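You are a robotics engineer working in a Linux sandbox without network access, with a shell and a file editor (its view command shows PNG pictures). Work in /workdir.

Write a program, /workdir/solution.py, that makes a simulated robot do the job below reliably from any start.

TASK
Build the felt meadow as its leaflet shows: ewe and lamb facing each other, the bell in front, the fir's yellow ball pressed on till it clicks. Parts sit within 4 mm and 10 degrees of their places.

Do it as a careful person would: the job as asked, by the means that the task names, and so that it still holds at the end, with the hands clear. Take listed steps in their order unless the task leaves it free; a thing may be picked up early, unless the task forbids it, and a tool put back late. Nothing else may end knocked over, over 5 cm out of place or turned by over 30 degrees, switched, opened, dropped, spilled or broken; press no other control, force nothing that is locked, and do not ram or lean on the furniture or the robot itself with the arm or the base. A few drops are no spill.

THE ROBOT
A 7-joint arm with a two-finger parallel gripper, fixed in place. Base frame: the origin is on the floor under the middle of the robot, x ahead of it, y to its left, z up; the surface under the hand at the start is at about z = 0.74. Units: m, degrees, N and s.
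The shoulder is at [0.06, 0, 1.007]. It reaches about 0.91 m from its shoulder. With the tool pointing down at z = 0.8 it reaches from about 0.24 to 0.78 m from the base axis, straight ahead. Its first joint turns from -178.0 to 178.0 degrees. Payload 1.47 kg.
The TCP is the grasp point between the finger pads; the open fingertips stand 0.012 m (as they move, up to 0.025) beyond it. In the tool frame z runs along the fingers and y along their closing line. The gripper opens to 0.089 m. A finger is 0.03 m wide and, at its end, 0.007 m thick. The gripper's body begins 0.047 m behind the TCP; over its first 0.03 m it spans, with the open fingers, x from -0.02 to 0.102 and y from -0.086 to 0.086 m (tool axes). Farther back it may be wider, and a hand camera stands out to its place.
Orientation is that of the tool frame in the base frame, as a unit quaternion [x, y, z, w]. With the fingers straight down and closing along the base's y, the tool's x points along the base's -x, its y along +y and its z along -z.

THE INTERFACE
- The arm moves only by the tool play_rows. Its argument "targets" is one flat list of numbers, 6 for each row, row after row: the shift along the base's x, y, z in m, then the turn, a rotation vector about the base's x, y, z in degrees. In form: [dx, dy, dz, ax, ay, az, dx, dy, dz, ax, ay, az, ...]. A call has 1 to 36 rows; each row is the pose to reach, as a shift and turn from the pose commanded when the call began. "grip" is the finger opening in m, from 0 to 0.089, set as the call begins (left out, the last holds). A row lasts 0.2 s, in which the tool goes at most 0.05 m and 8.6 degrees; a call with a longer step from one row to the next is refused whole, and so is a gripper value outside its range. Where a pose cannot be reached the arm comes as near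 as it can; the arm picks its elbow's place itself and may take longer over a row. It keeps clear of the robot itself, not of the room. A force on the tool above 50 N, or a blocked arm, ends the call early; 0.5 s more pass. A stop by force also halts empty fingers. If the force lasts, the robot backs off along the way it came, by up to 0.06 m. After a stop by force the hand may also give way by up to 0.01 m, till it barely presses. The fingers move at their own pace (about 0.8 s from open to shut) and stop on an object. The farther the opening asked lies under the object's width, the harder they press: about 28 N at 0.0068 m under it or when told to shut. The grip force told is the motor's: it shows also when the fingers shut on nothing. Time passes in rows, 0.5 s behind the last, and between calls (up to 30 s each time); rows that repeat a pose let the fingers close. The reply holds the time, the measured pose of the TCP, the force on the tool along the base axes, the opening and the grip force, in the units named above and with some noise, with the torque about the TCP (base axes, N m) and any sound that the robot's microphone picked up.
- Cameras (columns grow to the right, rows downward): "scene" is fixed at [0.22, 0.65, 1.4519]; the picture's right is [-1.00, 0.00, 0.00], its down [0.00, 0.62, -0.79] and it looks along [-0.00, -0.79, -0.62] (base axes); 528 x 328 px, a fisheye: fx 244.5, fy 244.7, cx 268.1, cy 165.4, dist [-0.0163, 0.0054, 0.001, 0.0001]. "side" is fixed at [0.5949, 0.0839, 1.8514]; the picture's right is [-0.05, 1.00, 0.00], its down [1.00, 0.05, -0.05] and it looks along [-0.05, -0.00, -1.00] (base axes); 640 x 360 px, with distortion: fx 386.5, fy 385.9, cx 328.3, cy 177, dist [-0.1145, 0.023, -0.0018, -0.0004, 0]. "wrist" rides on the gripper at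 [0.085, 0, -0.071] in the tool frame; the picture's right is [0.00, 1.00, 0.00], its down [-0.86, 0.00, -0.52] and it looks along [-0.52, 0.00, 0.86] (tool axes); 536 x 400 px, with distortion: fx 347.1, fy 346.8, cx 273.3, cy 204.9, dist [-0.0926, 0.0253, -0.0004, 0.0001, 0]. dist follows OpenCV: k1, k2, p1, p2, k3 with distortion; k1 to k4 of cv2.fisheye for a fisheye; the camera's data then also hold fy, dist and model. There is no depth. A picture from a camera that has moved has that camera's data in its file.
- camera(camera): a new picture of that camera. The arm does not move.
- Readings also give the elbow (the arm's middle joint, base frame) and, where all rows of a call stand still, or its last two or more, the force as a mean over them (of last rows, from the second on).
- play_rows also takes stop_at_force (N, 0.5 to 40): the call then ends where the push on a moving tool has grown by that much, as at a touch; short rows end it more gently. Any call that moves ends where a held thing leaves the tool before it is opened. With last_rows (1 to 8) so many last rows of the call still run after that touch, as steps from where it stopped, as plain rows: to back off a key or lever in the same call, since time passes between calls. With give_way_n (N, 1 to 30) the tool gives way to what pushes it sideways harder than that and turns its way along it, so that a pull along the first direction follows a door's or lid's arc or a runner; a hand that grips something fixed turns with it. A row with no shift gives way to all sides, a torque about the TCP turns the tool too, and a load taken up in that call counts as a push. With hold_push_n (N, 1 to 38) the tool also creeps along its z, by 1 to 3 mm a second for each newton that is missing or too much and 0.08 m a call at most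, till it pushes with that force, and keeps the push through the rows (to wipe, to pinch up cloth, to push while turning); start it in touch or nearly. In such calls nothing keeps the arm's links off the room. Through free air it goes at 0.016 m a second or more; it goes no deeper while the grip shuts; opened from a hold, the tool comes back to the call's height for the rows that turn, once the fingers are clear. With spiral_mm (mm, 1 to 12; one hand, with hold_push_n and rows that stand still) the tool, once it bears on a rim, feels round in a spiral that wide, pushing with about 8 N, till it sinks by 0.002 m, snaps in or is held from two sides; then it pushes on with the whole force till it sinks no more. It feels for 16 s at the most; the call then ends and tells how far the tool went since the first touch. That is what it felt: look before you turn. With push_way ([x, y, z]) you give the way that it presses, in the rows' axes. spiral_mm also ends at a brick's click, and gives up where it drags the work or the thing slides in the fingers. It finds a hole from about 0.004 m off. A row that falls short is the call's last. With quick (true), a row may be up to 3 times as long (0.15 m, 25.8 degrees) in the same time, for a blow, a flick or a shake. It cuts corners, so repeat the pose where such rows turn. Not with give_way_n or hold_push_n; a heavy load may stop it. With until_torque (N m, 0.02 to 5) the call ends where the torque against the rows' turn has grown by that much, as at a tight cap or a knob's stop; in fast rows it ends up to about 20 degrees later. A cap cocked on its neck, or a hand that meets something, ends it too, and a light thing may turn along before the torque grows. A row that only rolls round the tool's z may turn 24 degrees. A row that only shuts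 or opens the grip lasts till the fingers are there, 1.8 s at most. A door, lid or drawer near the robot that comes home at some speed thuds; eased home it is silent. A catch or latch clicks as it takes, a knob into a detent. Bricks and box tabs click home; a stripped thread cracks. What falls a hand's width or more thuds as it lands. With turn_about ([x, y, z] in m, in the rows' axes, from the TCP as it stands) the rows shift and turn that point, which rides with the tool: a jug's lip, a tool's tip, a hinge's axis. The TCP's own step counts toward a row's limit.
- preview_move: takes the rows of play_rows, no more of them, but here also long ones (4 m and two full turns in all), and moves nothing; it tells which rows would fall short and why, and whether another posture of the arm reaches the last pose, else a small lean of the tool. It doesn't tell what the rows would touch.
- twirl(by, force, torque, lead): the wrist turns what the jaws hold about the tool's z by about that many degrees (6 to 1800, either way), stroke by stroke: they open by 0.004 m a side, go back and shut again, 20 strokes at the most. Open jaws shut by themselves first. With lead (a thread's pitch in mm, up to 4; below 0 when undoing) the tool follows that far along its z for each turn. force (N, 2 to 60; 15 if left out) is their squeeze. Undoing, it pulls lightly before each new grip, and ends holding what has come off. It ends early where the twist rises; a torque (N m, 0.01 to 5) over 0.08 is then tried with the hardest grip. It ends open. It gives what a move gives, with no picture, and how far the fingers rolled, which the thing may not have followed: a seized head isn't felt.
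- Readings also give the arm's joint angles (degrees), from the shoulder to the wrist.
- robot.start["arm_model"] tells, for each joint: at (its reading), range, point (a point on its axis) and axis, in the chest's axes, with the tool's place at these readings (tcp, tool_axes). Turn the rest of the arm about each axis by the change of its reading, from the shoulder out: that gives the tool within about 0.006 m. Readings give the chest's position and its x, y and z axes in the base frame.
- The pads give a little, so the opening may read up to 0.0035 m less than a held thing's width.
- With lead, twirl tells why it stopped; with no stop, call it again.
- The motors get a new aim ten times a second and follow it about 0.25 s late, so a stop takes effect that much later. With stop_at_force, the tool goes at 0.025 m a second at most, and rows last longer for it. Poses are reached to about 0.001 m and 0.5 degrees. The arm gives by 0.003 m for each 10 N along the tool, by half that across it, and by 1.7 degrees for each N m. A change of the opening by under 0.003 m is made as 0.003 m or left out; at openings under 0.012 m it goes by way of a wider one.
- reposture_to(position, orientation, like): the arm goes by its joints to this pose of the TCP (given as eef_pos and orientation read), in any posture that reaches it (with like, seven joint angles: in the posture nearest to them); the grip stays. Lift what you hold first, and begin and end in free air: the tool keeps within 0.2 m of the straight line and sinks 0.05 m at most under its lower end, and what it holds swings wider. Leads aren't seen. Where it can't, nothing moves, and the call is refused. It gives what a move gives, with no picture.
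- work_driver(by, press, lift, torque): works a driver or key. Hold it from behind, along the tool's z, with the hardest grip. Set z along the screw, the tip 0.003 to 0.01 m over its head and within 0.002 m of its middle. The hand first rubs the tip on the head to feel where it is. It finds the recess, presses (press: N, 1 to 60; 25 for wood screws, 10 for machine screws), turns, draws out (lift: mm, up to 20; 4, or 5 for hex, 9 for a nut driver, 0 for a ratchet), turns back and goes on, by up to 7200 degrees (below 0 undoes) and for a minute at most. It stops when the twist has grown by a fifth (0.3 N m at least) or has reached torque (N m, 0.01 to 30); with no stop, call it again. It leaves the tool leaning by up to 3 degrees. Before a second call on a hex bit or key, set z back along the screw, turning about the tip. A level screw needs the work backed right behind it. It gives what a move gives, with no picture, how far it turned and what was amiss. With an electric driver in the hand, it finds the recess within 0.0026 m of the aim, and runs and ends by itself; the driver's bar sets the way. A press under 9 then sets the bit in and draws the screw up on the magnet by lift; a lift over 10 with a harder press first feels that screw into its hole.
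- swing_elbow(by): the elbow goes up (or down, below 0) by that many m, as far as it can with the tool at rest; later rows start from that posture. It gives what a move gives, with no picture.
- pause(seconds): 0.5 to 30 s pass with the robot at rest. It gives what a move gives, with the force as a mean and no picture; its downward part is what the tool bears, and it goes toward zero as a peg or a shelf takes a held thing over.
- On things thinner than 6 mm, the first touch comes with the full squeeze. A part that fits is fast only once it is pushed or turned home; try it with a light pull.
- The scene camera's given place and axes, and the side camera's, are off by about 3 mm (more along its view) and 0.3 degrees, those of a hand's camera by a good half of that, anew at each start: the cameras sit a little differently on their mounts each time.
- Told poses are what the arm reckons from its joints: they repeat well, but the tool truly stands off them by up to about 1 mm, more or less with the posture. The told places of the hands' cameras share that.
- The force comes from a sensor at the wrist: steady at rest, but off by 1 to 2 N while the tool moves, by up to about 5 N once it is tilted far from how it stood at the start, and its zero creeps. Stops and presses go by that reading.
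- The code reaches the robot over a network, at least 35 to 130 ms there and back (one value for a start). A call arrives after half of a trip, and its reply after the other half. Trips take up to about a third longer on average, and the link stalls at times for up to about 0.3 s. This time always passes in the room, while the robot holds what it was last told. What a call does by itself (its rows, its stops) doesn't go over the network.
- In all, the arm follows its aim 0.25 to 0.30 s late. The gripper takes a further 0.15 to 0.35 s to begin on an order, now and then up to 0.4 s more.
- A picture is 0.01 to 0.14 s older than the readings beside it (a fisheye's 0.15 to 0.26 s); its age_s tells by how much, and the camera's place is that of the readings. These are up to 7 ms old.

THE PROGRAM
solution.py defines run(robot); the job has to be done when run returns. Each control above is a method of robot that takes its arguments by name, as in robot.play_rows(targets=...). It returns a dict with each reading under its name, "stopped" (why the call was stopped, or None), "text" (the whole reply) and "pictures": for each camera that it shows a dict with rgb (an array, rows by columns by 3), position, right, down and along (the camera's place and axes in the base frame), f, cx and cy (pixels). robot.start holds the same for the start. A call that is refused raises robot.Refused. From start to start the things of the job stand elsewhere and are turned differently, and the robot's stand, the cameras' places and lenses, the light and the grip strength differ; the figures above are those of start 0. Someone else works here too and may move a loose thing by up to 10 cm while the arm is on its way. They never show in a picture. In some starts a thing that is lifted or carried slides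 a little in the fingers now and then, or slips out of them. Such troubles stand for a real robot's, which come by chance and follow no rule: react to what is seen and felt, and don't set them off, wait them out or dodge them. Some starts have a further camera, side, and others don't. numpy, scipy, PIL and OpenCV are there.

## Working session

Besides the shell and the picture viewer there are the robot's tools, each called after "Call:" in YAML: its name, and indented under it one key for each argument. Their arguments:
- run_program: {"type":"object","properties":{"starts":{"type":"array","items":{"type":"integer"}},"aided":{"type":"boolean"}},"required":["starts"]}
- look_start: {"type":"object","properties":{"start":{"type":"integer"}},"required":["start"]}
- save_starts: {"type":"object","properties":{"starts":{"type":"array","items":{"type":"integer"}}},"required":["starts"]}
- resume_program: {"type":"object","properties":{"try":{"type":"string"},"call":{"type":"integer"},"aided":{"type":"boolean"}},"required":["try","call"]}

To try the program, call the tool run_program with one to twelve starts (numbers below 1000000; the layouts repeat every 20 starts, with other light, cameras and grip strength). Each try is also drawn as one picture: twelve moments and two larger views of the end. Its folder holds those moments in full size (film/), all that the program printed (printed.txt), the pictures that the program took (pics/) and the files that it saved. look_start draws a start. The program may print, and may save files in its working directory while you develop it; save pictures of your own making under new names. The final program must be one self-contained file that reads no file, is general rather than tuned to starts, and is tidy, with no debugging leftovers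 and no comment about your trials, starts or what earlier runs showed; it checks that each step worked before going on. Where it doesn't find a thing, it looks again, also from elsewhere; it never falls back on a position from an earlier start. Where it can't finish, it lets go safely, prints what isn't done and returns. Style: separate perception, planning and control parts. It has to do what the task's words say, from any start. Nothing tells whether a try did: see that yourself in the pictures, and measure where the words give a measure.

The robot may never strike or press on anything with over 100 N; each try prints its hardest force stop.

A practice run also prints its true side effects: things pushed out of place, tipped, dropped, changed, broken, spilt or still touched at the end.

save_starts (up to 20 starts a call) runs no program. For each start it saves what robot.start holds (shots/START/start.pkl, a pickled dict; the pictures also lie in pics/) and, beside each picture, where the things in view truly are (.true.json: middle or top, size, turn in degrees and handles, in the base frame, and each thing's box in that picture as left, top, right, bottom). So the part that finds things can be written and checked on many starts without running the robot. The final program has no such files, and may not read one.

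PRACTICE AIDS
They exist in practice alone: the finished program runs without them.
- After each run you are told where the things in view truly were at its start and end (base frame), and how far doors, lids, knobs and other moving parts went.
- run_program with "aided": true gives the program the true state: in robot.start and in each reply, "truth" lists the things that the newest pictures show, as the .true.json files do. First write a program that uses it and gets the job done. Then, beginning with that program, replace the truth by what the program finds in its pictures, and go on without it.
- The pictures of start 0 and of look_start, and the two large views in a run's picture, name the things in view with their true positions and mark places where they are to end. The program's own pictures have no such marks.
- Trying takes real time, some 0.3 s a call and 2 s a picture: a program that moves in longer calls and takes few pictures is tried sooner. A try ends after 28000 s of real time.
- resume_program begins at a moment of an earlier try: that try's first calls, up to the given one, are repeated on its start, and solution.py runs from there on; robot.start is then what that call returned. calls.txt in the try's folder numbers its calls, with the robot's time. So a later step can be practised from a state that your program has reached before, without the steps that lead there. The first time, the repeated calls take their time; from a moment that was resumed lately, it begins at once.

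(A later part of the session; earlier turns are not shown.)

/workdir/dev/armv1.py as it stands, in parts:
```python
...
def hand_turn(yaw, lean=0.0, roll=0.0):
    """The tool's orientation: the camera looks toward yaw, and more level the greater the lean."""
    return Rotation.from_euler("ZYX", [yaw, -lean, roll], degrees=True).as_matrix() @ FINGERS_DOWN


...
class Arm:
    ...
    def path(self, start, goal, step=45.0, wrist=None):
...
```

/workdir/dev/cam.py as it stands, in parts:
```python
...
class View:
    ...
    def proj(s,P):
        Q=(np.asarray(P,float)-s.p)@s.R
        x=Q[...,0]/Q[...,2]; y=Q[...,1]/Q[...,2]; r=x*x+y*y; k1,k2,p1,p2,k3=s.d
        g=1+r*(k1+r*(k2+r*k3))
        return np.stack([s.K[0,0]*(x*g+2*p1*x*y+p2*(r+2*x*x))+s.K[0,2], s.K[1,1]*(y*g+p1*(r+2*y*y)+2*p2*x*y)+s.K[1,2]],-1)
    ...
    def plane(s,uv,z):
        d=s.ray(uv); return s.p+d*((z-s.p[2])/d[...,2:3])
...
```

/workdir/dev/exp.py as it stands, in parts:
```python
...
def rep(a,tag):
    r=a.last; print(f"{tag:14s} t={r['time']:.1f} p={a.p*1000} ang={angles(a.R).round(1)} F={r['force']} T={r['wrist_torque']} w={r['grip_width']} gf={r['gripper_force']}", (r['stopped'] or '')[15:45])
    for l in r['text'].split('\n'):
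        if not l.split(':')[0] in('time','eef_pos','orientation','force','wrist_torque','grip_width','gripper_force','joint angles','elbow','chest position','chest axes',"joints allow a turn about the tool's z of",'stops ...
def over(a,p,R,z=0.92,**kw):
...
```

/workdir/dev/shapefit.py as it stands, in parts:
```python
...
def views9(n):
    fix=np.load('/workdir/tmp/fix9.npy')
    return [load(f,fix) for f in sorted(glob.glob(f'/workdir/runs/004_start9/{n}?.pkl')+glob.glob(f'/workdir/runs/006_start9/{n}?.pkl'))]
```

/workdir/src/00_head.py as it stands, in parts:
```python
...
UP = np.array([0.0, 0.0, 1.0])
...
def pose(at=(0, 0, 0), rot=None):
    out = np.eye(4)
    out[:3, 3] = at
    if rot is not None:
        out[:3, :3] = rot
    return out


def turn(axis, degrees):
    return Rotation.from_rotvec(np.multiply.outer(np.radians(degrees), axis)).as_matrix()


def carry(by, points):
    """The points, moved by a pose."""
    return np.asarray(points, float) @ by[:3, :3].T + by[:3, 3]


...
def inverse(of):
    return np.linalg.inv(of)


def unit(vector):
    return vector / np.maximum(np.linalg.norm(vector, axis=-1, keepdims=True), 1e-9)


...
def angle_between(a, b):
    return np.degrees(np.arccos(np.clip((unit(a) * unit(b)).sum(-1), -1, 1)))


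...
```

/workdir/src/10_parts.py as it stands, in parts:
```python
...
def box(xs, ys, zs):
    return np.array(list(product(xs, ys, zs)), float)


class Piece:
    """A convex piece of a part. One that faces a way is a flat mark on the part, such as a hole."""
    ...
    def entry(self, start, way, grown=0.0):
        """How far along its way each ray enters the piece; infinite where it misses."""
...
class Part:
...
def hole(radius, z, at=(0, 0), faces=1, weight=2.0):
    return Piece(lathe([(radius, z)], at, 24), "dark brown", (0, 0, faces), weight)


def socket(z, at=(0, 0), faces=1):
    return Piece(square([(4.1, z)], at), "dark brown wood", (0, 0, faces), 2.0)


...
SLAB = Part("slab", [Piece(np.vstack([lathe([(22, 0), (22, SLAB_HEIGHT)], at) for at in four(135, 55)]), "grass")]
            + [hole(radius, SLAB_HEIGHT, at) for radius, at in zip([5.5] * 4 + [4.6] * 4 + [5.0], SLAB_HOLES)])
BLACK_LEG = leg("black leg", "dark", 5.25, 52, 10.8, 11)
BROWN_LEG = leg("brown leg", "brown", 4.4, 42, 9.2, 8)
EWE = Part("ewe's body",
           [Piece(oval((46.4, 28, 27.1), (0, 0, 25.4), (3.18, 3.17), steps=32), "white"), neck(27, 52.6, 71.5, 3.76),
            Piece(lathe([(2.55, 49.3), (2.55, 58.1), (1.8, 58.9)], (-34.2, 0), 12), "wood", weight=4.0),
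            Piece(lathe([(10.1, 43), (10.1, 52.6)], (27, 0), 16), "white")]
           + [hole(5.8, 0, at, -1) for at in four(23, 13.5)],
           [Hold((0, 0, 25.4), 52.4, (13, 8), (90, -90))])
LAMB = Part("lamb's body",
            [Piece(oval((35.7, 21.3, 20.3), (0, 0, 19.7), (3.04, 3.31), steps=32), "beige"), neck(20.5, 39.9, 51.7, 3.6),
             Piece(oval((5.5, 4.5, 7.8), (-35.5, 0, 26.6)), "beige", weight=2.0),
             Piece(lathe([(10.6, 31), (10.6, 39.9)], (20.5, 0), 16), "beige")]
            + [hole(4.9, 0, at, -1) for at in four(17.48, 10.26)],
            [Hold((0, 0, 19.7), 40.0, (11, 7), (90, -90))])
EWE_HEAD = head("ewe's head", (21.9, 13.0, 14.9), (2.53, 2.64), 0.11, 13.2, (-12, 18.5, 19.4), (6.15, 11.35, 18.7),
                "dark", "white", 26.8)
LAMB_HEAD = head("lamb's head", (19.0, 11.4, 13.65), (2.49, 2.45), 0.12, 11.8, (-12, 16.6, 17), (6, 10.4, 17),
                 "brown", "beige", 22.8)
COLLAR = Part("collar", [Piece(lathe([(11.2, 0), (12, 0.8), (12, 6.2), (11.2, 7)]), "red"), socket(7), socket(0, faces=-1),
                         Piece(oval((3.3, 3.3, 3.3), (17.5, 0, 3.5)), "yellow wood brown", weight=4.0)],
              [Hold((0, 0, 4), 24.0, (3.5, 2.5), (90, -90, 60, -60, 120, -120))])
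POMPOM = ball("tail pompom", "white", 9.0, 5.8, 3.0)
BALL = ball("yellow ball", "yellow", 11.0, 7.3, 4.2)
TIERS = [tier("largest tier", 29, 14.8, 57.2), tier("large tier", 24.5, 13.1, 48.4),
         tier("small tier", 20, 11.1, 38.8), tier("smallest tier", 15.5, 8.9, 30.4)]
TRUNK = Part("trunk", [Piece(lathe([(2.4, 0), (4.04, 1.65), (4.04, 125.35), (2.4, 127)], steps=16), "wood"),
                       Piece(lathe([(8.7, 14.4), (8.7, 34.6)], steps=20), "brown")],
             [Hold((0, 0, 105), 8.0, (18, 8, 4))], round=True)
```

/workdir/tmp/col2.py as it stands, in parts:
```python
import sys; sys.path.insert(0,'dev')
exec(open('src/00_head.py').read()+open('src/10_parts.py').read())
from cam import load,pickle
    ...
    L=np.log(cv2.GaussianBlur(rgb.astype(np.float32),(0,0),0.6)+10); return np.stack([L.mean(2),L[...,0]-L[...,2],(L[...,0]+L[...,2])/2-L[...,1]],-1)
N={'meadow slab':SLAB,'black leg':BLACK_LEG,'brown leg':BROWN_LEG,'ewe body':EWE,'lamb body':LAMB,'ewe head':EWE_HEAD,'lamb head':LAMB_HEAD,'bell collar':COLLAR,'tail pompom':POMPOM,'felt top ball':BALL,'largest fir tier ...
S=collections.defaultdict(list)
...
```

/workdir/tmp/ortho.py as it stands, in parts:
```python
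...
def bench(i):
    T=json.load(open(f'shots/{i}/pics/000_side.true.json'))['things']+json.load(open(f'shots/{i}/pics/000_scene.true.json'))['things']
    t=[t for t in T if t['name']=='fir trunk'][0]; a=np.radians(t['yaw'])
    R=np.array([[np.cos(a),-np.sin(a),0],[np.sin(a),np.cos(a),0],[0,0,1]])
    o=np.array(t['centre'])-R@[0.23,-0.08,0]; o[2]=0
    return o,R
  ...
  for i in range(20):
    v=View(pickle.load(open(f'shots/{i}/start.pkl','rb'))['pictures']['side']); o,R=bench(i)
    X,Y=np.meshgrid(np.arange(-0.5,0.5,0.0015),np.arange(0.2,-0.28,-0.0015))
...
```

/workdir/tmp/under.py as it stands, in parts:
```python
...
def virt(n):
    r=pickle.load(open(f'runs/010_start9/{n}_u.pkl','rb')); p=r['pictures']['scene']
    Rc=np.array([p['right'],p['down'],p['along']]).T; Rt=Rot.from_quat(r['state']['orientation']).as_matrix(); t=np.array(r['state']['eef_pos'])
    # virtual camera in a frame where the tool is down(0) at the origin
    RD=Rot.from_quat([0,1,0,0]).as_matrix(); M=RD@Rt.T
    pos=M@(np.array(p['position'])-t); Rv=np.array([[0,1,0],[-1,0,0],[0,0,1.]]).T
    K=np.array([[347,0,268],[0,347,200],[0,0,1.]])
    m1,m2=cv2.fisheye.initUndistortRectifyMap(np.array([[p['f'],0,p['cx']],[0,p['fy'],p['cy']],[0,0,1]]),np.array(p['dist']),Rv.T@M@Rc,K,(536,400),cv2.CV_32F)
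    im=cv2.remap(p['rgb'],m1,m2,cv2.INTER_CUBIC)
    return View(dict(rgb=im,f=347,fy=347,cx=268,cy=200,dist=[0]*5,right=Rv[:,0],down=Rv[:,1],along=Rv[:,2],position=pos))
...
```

```bash
cd /workdir; python3 - <<'E'
s=open('src/10_parts.py').read()
s=s.replace('''"dark brown", (0, 0, faces), weight)''','''"shade dark", (0, 0, faces), weight)''').replace('''"dark brown wood", (0, 0, faces), 2.0)''','''"shade dark brown wood", (0, 0, faces), 2.0)''')
s=s.replace('"yellow wood brown", weight=4.0','"yellow cloth wood", weight=4.0')
s=s.rstrip()+'''

# The purple board on which the kit is laid out, with its racks for the legs and two stands.
BOARD = Part("board", [Piece(box((-360, 360), (-170, 170), (0, 9)), "mat"),
                       Piece(box((-175, -15), (-124, -96), (9, 23)), "wood"),
                       Piece(box((15, 175), (-124, -96), (9, 23)), "wood"),
                       Piece(box((216, 244), (-54, -26), (9, 26)), "wood")])
STANDS = {BLACK_LEG: [pose((x, -110, 13)) for x in (-161, -117, -73, -29)],
          BROWN_LEG: [pose((x, -110, 13)) for x in (29, 73, 117, 161)],
          TRUNK: [pose((230, -40, 13))],
          COLLAR: [pose((-220, 26, 16), turn(UP, 10))]}

# The hand, in the tool frame.
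CAMERA_AT = np.array([85.0, 0.0, -71.0])
CAMERA_DIP = 58.85
WIDEST = 88.0
PAD = 15.5                      # half the width of a finger


def fingertip(opening):
    """How far the fingertips stand beyond the TCP; they swing forward as they close."""
    return np.sqrt(55.0 ** 2 - (opening / 2 - 8.935) ** 2) - 30.04


def fingers(opening):
    """The corner points of each finger's end, its root and its link to the palm."""
    y, z = opening / 2, fingertip(opening)
    end = np.vstack([box((-12, 12), (y, y + 7), (z,)), box((-PAD, PAD), (y, y + 7.5), (z - 2,)),
                     box((-PAD, PAD), (y, y + 17), (z - 38,))])
    root = np.vstack([box((-PAD, PAD), (y, y + 17), (z - 38,)), box((-17, 17), (y + 4, y + 33), (z - 58,))])
    link = np.vstack([box((-19, 19), (y + 4, y + 35), (z - 58, z - 66)), box((-19, 19), (14, 44), (-85,))])
    return [points * (1, side, 1) for side in (-1, 1) for points in (end, root, link)]


'''
open('src/10_parts.py','w').write(s)
E
cat > src/20_vision.py <<'E'
# ---------------------------------------------------------------------------------------------
# Perception: the parts' shapes are fitted to pictures of the wrist camera.
# ---------------------------------------------------------------------------------------------

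# Mean and spread of (log brightness, warmth, violet), measured from the board's own colour.
COLOURS = {
    "mat": ((-0.05, 0.00, 0.00), (0.35, 0.07, 0.035)),
    "grass": ((-0.07, 0.43, -0.65), (0.30, 0.08, 0.050)),
    "fir": ((-0.27, 0.02, -0.49), (0.26, 0.08, 0.085)),
    "wood": ((0.12, 0.66, -0.25), (0.36, 0.07, 0.022)),
    "beige": ((0.10, 0.48, -0.23), (0.30, 0.05, 0.018)),
    "brown": ((-0.38, 0.67, -0.15), (0.30, 0.09, 0.028)),
    "white": ((0.42, 0.19, -0.19), (0.26, 0.07, 0.022)),
    "dark": ((-0.65, 0.17, -0.18), (0.32, 0.07, 0.028)),
    "red": ((-0.25, 1.08, 0.33), (0.30, 0.16, 0.110)),
    "yellow": ((0.03, 1.25, -0.56), (0.30, 0.14, 0.050)),
    "cloth": ((-0.15, 1.10, -0.39), (0.42, 0.14, 0.045)),
    "shade": ((-1.35, 0.40, -0.35), (0.35, 0.40, 0.220)),
}
ODD_COLOUR = 0.15               # the likelihood of a colour that is none of these


def tones(rgb):
    logs = np.log(cv2.GaussianBlur(rgb.astype(np.float32), (0, 0), 0.6) + 10)
    red, green, blue = logs.transpose(2, 0, 1)
    return np.dstack([logs.mean(2), red - blue, (red + blue) / 2 - green])


def board_tone(rgb):
    """The colour of the purple board in this picture, or None if little of it shows."""
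    tone = tones(rgb)
    purple = (tone[..., 2] > 0.11) & (tone[..., 1] < 0.3) & (tone[..., 0] > 3.8)
    return np.median(tone[purple], axis=0) if purple.mean() > 0.04 else None


@dataclass(eq=False)
class Thing:
    """A part at the pose where it was last seen."""
    part: Part
    pose: np.ndarray

    @property
    def middle(self):
        return carry(self.pose, self.part.middle)

    @property
    def tilt(self):
        return float(angle_between(self.pose[:3, 2], UP))


class View:
    """A picture with its camera. The mount is the measured error of the camera's place on the hand."""

    def __init__(self, picture, tool, opening, tone, mount):
        axes = Rotation.from_matrix(np.array([picture["right"], picture["down"], picture["along"]]).T)
        self.told = pose(1000 * np.array(picture["position"]), axes.as_matrix())
        self.focal = np.array([picture["f"], picture["fy"]])
        self.centre = np.array([picture["cx"], picture["cy"]])
        self.distortion = np.array(picture["dist"], float)
        self.tones = tones(picture["rgb"]) - np.float32(tone)
        self.size = np.array(self.tones.shape[1::-1])
        likely = {name: (1 + (((self.tones - np.float32(mean)) / np.float32(spread)) ** 2).sum(2) / 6) ** -4.5
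                  / np.float32(np.prod(spread)) for name, (mean, spread) in COLOURS.items()}
        total = sum(likely.values()) + ODD_COLOUR
        self._chances = {(name,): (value / total).astype(np.float16) for name, value in likely.items()}
        self.remount(mount)
        self.clear = ~self.shadow([carry(tool, points) for points in fingers(opening)], 3)

    def remount(self, mount):
        self.pose = self.told @ mount
        self.at = self.pose[:3, 3]

    def chance(self, colours):
        """For each pixel, the chance that it has one of these colours."""
        return sum(self._chances[name,].astype(np.float32) for name in colours)

    def flat(self, points):
        """The points on the camera's unit image plane, and their depths."""
        local = (points - self.at) @ self.pose[:3, :3]
        depth = np.maximum(local[..., 2:], 5.0)
        return local[..., :2] / depth, depth

    def pixels(self, points):
        flat = self.flat(points)[0]
        x, y = flat[..., 0], flat[..., 1]
        k1, k2, p1, p2, k3 = self.distortion
        r2 = np.minimum(x * x + y * y, 1.5)
        bend = 1 + r2 * (k1 + r2 * (k2 + r2 * k3))
        return np.stack([x * bend + 2 * p1 * x * y + p2 * (r2 + 2 * x * x),
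                         y * bend + p1 * (r2 + 2 * y * y) + 2 * p2 * x * y], -1) * self.focal + self.centre

    def on_level(self, pixels, z):
        """Where the rays through these pixels meet a level plane."""
        lens = np.array([[self.focal[0], 0, self.centre[0]], [0, self.focal[1], self.centre[1]], [0, 0, 1]])
        flat = cv2.undistortPoints(np.reshape(pixels, (-1, 1, 2)).astype(float), lens, self.distortion)[:, 0]
        rays = np.c_[flat, np.ones(len(flat))] @ self.pose[:3, :3].T
        return self.at + rays * ((z - self.at[2]) / np.minimum(rays[:, 2], -1e-3))[:, None]

    def shadow(self, shapes, margin):
        """The pixels that these convex point sets cover."""
        mask = np.zeros(self.size[::-1], np.uint8)
        for points in shapes:
            outline = cv2.convexHull(np.clip(self.pixels(points), -5000, 5000).round().astype(np.int32))
            cv2.fillConvexPoly(mask, outline, 1)
        return cv2.dilate(mask, np.ones((2 * margin + 1,) * 2, np.uint8)) > 0

    def read(self, image, pixels):
        """An image's values at these pixels; zero outside it."""
        grid = pixels.reshape(len(pixels), -1, 2).astype(np.float32)
        values = cv2.remap(image, grid[..., 0], grid[..., 1], cv2.INTER_LINEAR)
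        return values.reshape(pixels.shape[:-1] + image.shape[2:])

    def shows(self, points, margin=3):
        """Whether the points lie in the picture and not behind the fingers."""
        pixels = self.pixels(points)
        inside = ((pixels >= margin) & (pixels < self.size - margin)).all(-1)
        column, row = np.clip(pixels, 0, self.size - 1).astype(int).T
        return inside & self.clear[row, column]


def first_hits(eye, points, pieces, place, grown=0.0):
    """For each piece, how far beyond each point the line of sight enters it."""
    back = inverse(place)
    start, local = carry(back, eye), carry(back, points)
    distance = np.linalg.norm(local - start, axis=1)
    return [piece.entry(start, unit(local - start), grown) - distance for piece in pieces]


def in_the_way(view, thing, others):
    """Those of the others that overlap a thing in this view."""
    def cone(of):
        way = of.middle - view.at
        return way, np.degrees(np.arcsin(min(1.0, of.part.radius / np.linalg.norm(way))))

    way, width = cone(thing)
    return [other for other in others if other is not thing
            and angle_between(way, cone(other)[0]) < width + cone(other)[1]]


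def unhidden(view, points, others):
    seen = view.shows(points)
    for other in others:
        solids = [piece for piece in other.part.pieces if piece.faces is None]
        for beyond in first_hits(view.at, points, solids, other.pose, 0.6):
            seen &= beyond > -2.0
    return seen


def outline(view, thing, others):
    """The edges of a thing that this view should show: (piece, points, outward normals in the picture)."""
    pieces = thing.part.pieces
    for piece in pieces:
        corners = carry(thing.pose, piece.corners)
        if piece.faces is not None and (thing.pose[:3, :3] @ piece.faces) @ unit(view.at - corners[0]) < 0.3:
            continue
        flat = view.flat(corners)[0] * view.focal
        ring = cv2.convexHull(flat.astype(np.float32), returnPoints=False)[:, 0]
        sides = flat[np.roll(ring, -1)] - flat[ring]
        lengths = np.linalg.norm(sides, axis=1) + 1e-9
        ends = np.cumsum(lengths)
        marks = np.arange(0.3, ends[-1], max(2.0, ends[-1] / 300))
        side = np.searchsorted(ends, marks)
        share = (1 - (ends[side] - marks) / lengths[side])[:, None]
        points = corners[ring[side]] * (1 - share) + corners[np.roll(ring, -1)[side]] * share
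        normals = sides[side][:, ::-1] * (1, -1) / lengths[side, None]
        seen = unhidden(view, points, others)
        solids = [other for other in pieces if other is not piece and other.faces is None]
        for other, beyond in zip(solids, first_hits(view.at, points, solids, thing.pose)):
            seen &= np.isinf(beyond) if set(other.colours) & set(piece.colours) and piece.faces is None else beyond > -1.0
        if seen.any():
            yield piece, points[seen], normals[seen]


def find_edges(view, chance, points, normals, reach):
    """Along each normal, the offset in pixels of the nearest fitting edge, its strength and its colour step."""
    steps = np.arange(-reach - 3, reach + 3.1, 0.5)
    lines = view.pixels(points)[:, None] + normals[:, None] * steps[:, None]
    across = (normals[:, ::-1] * (1, -1))[:, None]
    tone = sum(view.read(view.tones, lines + k * across) for k in (-1, 0, 1)) * np.array([1.0, 2.1, 2.45]) / 3
    sums = np.cumsum(sum(view.read(chance, lines + k * across) for k in (-1, 0, 1)) / 3, axis=1)
    slope = np.linalg.norm(tone[:, 7:-5] - tone[:, 5:-7], axis=2)
    step = np.clip((sums[:, 5:-7] - sums[:, :-12] - sums[:, 11:-1] + sums[:, 6:-6]) / 5, 0, 1)
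    steps = steps[6:-6]
    merit = slope * (0.12 + step) * np.exp(-(steps / reach) ** 2)
    rows, best = np.arange(len(points)), np.clip(merit.argmax(1), 1, len(steps) - 2)
    before, peak, after = (slope[rows, best + k] for k in (-1, 0, 1))
    nudge = 0.25 * np.clip((before - after) / np.minimum(before - 2 * peak + after, -1e-6), -2, 2)
    return steps[best] + nudge, np.minimum(peak / 0.12, 1) * (0.25 + step[rows, best]), step[rows, best]


def edge_terms(view, thing, others, reach):
    """Points on a thing's outline, how their pixels move with them, their misfits and their weights."""
    terms, chances = [], {}
    for piece, points, normals in outline(view, thing, others):
        if piece.colours not in chances:
            chances[piece.colours] = view.chance(piece.colours)
        offsets, strengths, _ = find_edges(view, chances[piece.colours], points, normals, reach)
        flat, depth = view.flat(points)
        slopes = np.c_[normals, -(normals * flat).sum(1)] @ view.pose[:3, :3].T * view.focal[0] / depth
        weights = piece.weight * strengths / (1 + (offsets / max(0.8, reach / 2.5)) ** 2)
        terms.append(np.c_[points, slopes, offsets, weights])
    terms = np.vstack(terms) if terms else np.zeros((0, 8))
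    return terms[:, :3], terms[:, 3:6], terms[:, 6], terms[:, 7] * 0.6


def levers(points, slopes, pivot):
    """How the misfits change with a shift (mm) and a turn (degrees) about the pivot."""
    return np.c_[slopes, np.radians(np.cross(points - pivot, slopes))]


def nudged(start, step, pivot):
    rot = Rotation.from_rotvec(step[3:6], degrees=True).as_matrix()
    return pose(pivot + step[:3] - rot @ pivot, rot) @ start


def refine(thing, views, others, spread, reaches=(6, 4, 2.5, 2), axes=np.eye(3), pivot=None):
    """The thing moved to fit the edges in the views. The spread tells how far it may be off along and
    about the axes, which pass through a point of the part."""
    pivot = thing.part.middle if pivot is None else pivot
    to_axes = np.kron(np.eye(2), axes.T) / np.array(spread, float)[:, None]
    fitted, moved = Thing(thing.part, thing.pose), np.zeros(6)
    near = [in_the_way(view, thing, others) for view in views]
    for reach in reaches:
        centre = carry(fitted.pose, pivot)
        normal, pull = np.zeros((7, 7)), np.zeros(7)
        normal[:6, :6] = to_axes.T @ to_axes
        normal[6, 6] = 8.0      # blur makes all edges lie a little farther out or in
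        pull[:6] = -normal[:6, :6] @ moved
        for view, blockers in zip(views, near):
            points, slopes, offsets, weights = edge_terms(view, fitted, blockers, reach)
            rows = np.c_[levers(points, slopes, centre), np.ones(len(points))]
            normal += rows.T @ (rows * weights[:, None])
            pull += rows.T @ (offsets * weights)
        step = np.linalg.solve(normal, pull)[:6]
        fitted.pose, moved = nudged(fitted.pose, step, centre), moved + step
    return fitted


@dataclass
class Match:
    seen: float                 # how much of the thing the best view shows
    fill: float                 # how well the colours agree there
    edge: float                 # how much of its outline lies on a fitting edge

    @property
    def score(self):
        return self.fill * self.edge

    @property
    def good(self):
        return self.seen > 0.15 and self.fill > 0.45 and self.edge > 0.4


def match(thing, views, others):
    """How well the views agree with a thing at its pose."""
    part = thing.part
    points, normals = carry(thing.pose, part.dots), part.normals @ thing.pose[:3, :3].T
    seen, fills, edges = 0.0, np.zeros(2), np.zeros(2)
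    for view in views:
        blockers = in_the_way(view, thing, others)
        facing = part.areas * np.clip((normals * unit(view.at - points)).sum(1) - 0.2, 0, 1)
        weights = facing * unhidden(view, points, blockers)
        if not weights.any():
            continue
        solids = [piece for piece in part.pieces if piece.faces is None]
        weights = weights * (np.min(first_hits(view.at, points, solids, thing.pose), axis=0) > -1.5)
        seen = max(seen, weights.sum() / facing.sum())
        pixels, weights = view.pixels(points), weights / np.linalg.norm(view.at - thing.middle) ** 2
        for shade, colours in enumerate(part.palette):
            mine = part.shades == shade
            fills += (view.read(view.chance(colours), pixels[mine]) * weights[mine]).sum(), weights[mine].sum()
        for piece, rim, outward in outline(view, thing, blockers):
            offsets, strengths, _ = find_edges(view, view.chance(piece.colours), rim, outward, 3)
            edges += piece.weight * np.array([(np.minimum(strengths / 0.6, 1) * np.exp(-(offsets / 1.8) ** 2)).sum(), len(rim)])
    return Match(seen, fills[0] / max(fills[1], 1e-12), edges[0] / max(edges[1], 1.0))


E
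cat > dev/lib.py <<'E'
import pickle,glob,os,time,sys
_src=''.join(open(f).read() for f in sorted(glob.glob('/workdir/src/*.py')))
open('/workdir/tmp/built.py','w').write(_src); sys.path.insert(0,'/workdir/tmp')
exec(compile(_src,'/workdir/tmp/built.py','exec'))
np.set_printoptions(precision=2,suppress=True,linewidth=170)
def rd(f): return pickle.load(open(f,'rb'))
def toolpose(s): return pose(1000*np.array(s['eef_pos']),Rotation.from_quat(s['orientation']).as_matrix())
def load(f,tone=None,mount=np.eye(4)):
    r=rd(f); p=r['pictures']['wrist']; s=r['state']
    v=View(p,toolpose(s),1000*s['grip_width'],board_tone(p['rgb']) if tone is None else tone,mount); v.rgb=p['rgb']; v.tool=toolpose(s); v.name=os.path.basename(f)[:-4]; v.opening=1000*s['grip_width']; return v
PAL=dict(mat=(120,80,170),grass=(110,200,60),fir=(0,100,70),wood=(230,170,70),beige=(0,220,220),brown=(130,60,20),white=(255,255,255),dark=(60,60,60),red=(255,0,0),yellow=(255,255,0),cloth=(170,130,0),shade=(0,0,120))
def labels(v):
    im=sum(v.chance((n,))[...,None]*np.array(c) for n,c in PAL.items()); im[~v.clear]=im[~v.clear]*0.5+[100,0,60]; return im.astype(np.uint8)
def crop(v,things,others=(),size=240,text='',centre=None,span=None,img=None):
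    t=things[0]; uv=v.pixels(carry(t.pose,t.part.corners)); m=(uv.max(0)+uv.min(0))/2 if centre is None else centre; sc=size/(span or (uv.max(0)-uv.min(0)).max()*1.15+14)
    im=cv2.warpAffine(v.rgb if img is None else img,np.array([[-sc,0,size/2+m[0]*sc],[0,-sc,size/2+m[1]*sc]]),(size,size),flags=cv2.INTER_CUBIC)
    for t in things:
        for p,P,n in outline(v,t,in_the_way(v,t,others)):
            for q in v.pixels(P): 
                x,y=np.round(size/2-(q-m)*sc).astype(int)
                if 0<=x<size and 0<=y<size: im[y:y+2,x:x+2]=(0,255,255)
    for k,l in enumerate(text.split('\n')): cv2.putText(im,l,(2,12+13*k),0,0.42,(255,255,0),1)
    return im
def sheet(ims,cols,out='/workdir/tmp/a.png'):
    ims=list(ims)
    while len(ims)%cols: ims.append(ims[0]*0)
    cv2.imwrite(out,np.vstack([np.hstack(ims[i:i+cols]) for i in range(0,len(ims),cols)])[...,::-1])
NAMES={'meadow slab':SLAB,'black leg':BLACK_LEG,'brown leg':BROWN_LEG,'ewe body':EWE,'lamb body':LAMB,'ewe head':EWE_HEAD,'lamb head':LAMB_HEAD,'bell collar':COLLAR,'tail pompom':POMPOM,'felt top ball':BALL,'largest fir tier':TIERS[0],'large fir tier':TIERS[1],'small fir tier':TIERS[2],'smallest fir tier':TIERS[3],'fir trunk':TRUNK}
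SETS=(0,2,3,4,6,8,11,12,13,16,19)
def truth(i):
    T=rd(f'/workdir/data/{i}/things.pkl'); out={}
    for n,t in T.items():
        if n in NAMES:
            p=NAMES[n]; R=turn(UP,t['yaw']); c=(p.corners.min(0)+p.corners.max(0))/2; out[p]=Thing(p,pose(np.array(t['centre'])*1000-R@c,R)); out[p].true=t
    t=T['fir trunk']; RB=turn(UP,t['yaw']); o=np.array(t['centre'])*1000-RB@[230,-40,0]; o[2]=740; out[BOARD]=Thing(BOARD,pose(o,RB))
    return out
E
cat > tmp/v1.py <<'E'
exec(open('dev/lib.py').read())
ims=[]
for i,n in ((11,'sur0'),(12,'sur2'),(0,'sur0'),(6,'slab0'),(16,'lamb0'),(11,'ewe0')):
    tone=board_tone(rd(f'data/{i}/high.pkl')['pictures']['wrist']['rgb']); t=time.time(); v=load(f'data/{i}/{n}.pkl',tone); print(tone,time.time()-t)
    ims+=[v.rgb,labels(v)]
sheet(ims,4)
E
python3 tmp/v1.py
```

```text
[ 4.64 -0.07  0.2 ] 0.1816551685333252
[ 4.67 -0.08  0.17] 0.16901803016662598
[ 4.84 -0.23  0.17] 0.17562246322631836
[4.76 0.08 0.18] 0.18157529830932617
[ 4.81 -0.14  0.17] 0.14960479736328125
[ 4.64 -0.07  0.2 ] 0.16928720474243164
```

View /workdir/tmp/a.png

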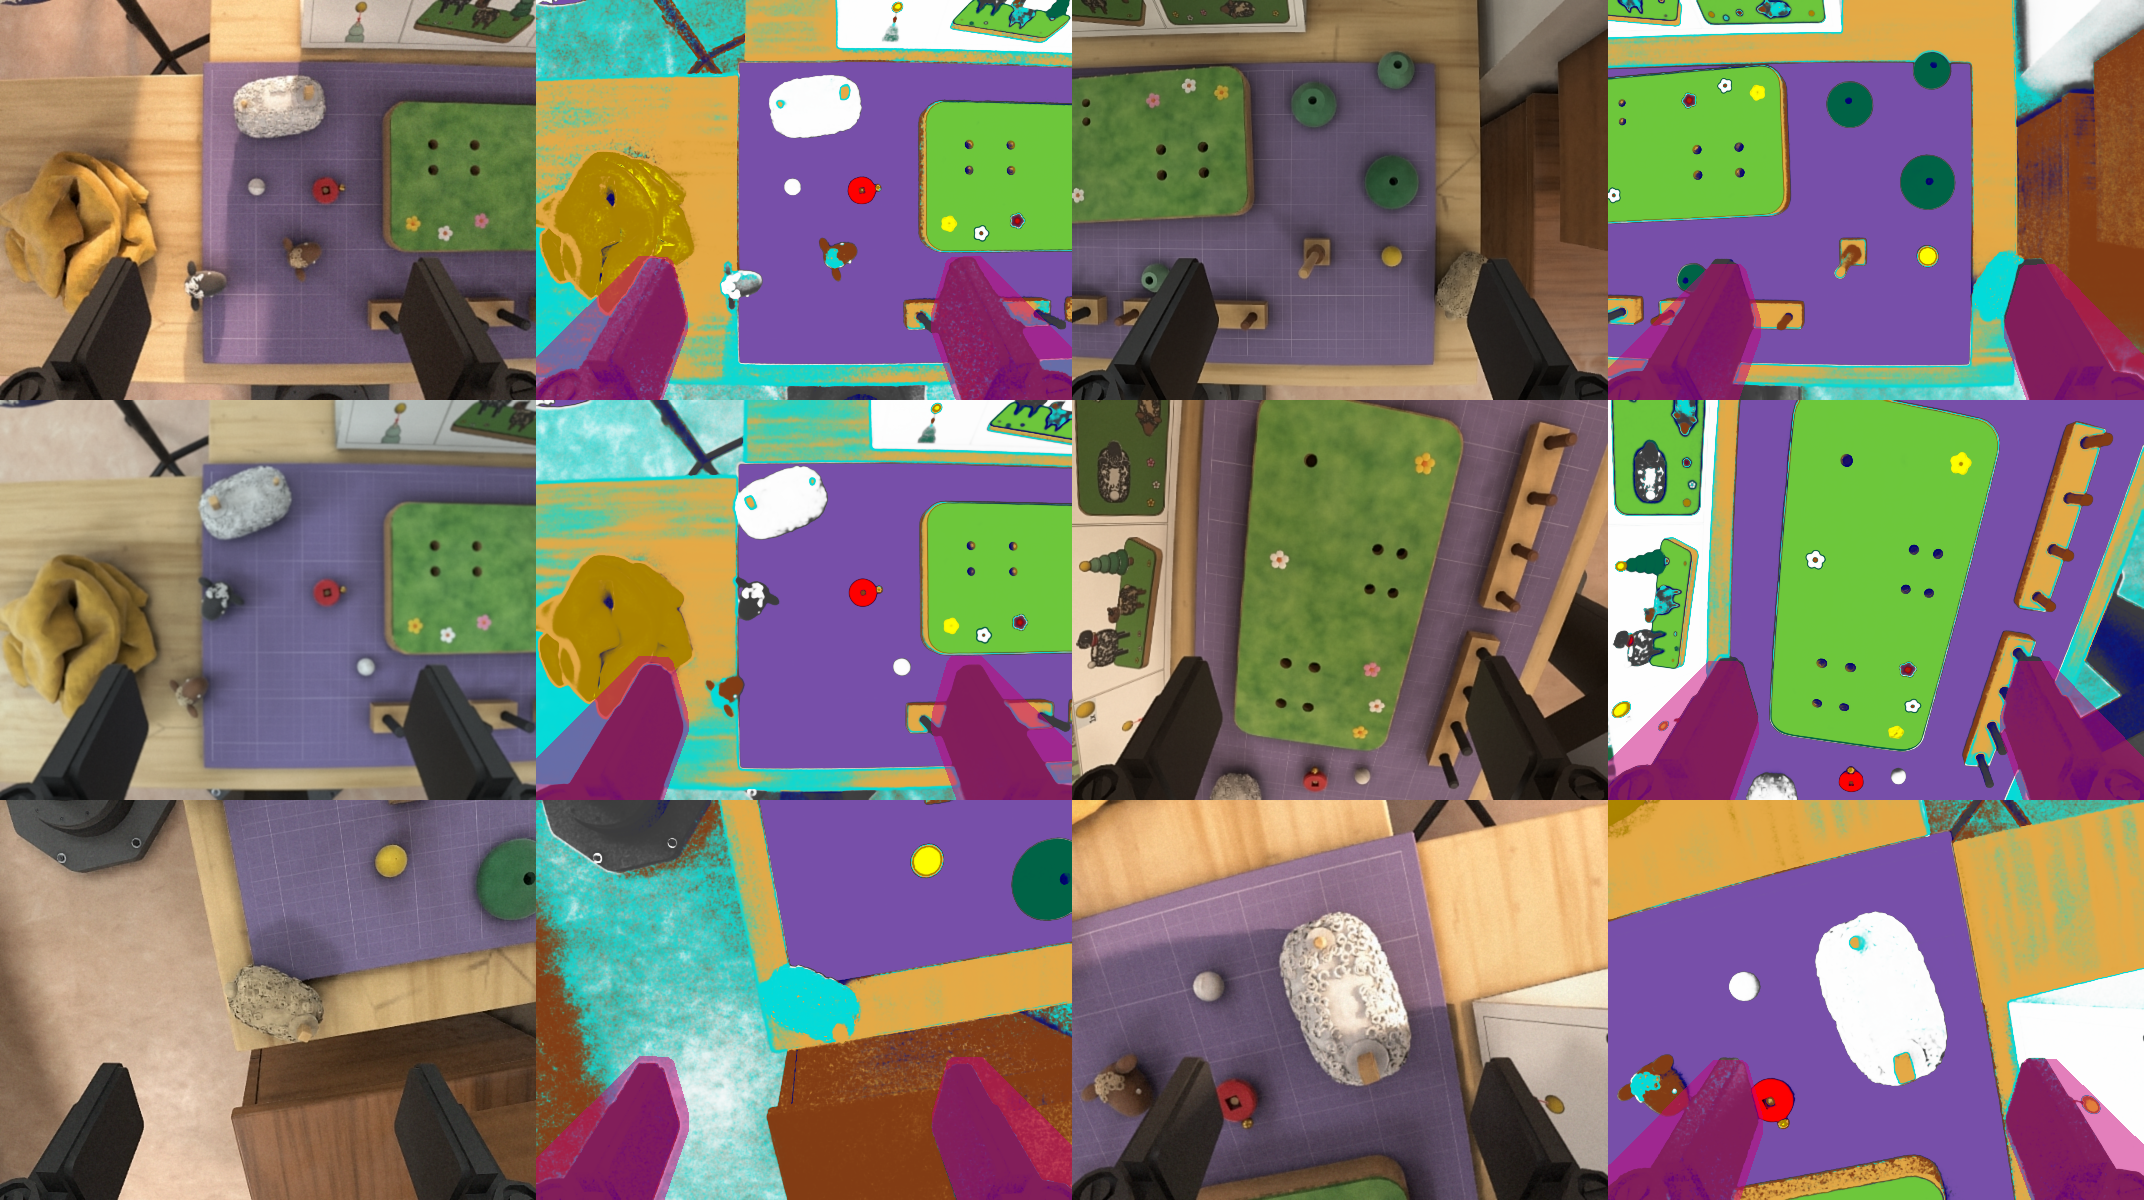

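Call:
save_starts:
  starts: [20,21,22,23,24,25,26,27,28,30,31,32,33,34,35,36,37,38,39,51]

```text
shots/20: start.pkl, pics/000_scene.true.json, pics/000_wrist.true.json, pics/000_side.true.json
shots/21: start.pkl, pics/000_scene.true.json, pics/000_wrist.true.json, pics/000_side.true.json
shots/22: start.pkl, pics/000_scene.true.json, pics/000_wrist.true.json, pics/000_side.true.json
shots/23: start.pkl, pics/000_scene.true.json, pics/000_wrist.true.json, pics/000_side.true.json
shots/24: start.pkl, pics/000_scene.true.json, pics/000_wrist.true.json, pics/000_side.true.json
shots/25: start.pkl, pics/000_scene.true.json, pics/000_wrist.true.json, pics/000_side.true.json
shots/26: start.pkl, pics/000_scene.true.json, pics/000_wrist.true.json, pics/000_side.true.json
shots/27: start.pkl, pics/000_scene.true.json, pics/000_wrist.true.json, pics/000_side.true.json
shots/28: start.pkl, pics/000_scene.true.json, pics/000_wrist.true.json, pics/000_side.true.json
shots/30: start.pkl, pics/000_scene.true.json, pics/000_wrist.true.json, pics/000_side.true.json
shots/31: start.pkl, pics/000_scene.true.json, pics/000_wrist.true.json, pics/000_side.true.json
shots/32: start.pkl, pics/000_scene.true.json, pics/000_wrist.true.json, pics/000_side.true.json
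shots/33: start.pkl, pics/000_scene.true.json, pics/000_wrist.true.json, pics/000_side.true.json
shots/34: start.pkl, pics/000_scene.true.json, pics/000_wrist.true.json, pics/000_side.true.json
shots/35: start.pkl, pics/000_scene.true.json, pics/000_wrist.true.json, pics/000_side.true.json
shots/36: start.pkl, pics/000_scene.true.json, pics/000_wrist.true.json, pics/000_side.true.json
shots/37: start.pkl, pics/000_scene.true.json, pics/000_wrist.true.json, pics/000_side.true.json
shots/38: start.pkl, pics/000_scene.true.json, pics/000_wrist.true.json, pics/000_side.true.json
shots/39: start.pkl, pics/000_scene.true.json, pics/000_wrist.true.json, pics/000_side.true.json
shots/51: start.pkl, pics/000_scene.true.json, pics/000_wrist.true.json, pics/000_side.true.json
```

```bash
cd /workdir; python3 - <<'E'
import sys; sys.path.insert(0,'dev'); sys.path.insert(0,'tmp')
from cam import *
from ortho import bench
ims=[]
for i in [20, 21, 22, 23, 24, 25, 26, 27, 28, 30, 31, 32, 33, 34, 35, 36, 37, 38, 39, 51]:
    P=pickle.load(open(f'shots/{i}/start.pkl','rb'))['pictures']; o,R=bench(i%20)
    if 'side' in P:
        v=View(P['side']); X,Y=np.meshgrid(np.arange(-0.5,0.5,0.0025),np.arange(0.2,-0.28,-0.0025))
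        uv=v.proj(np.stack([X,Y,X*0+0.755],-1)@R.T+o).astype(np.float32); im=cv2.remap(v.rgb,uv[...,0],uv[...,1],cv2.INTER_CUBIC)
    else: im=cv2.resize(P['wrist']['rgb'],(400,192))
    im=cv2.resize(im,(400,192)); cv2.putText(im,str(i),(5,25),0,0.9,(255,255,0),2); ims.append(im)
cv2.imwrite('tmp/a.png',np.vstack([np.hstack(ims[r*4:r*4+4]) for r in range(5)])[...,::-1])
E
```

```text
(no output)
```

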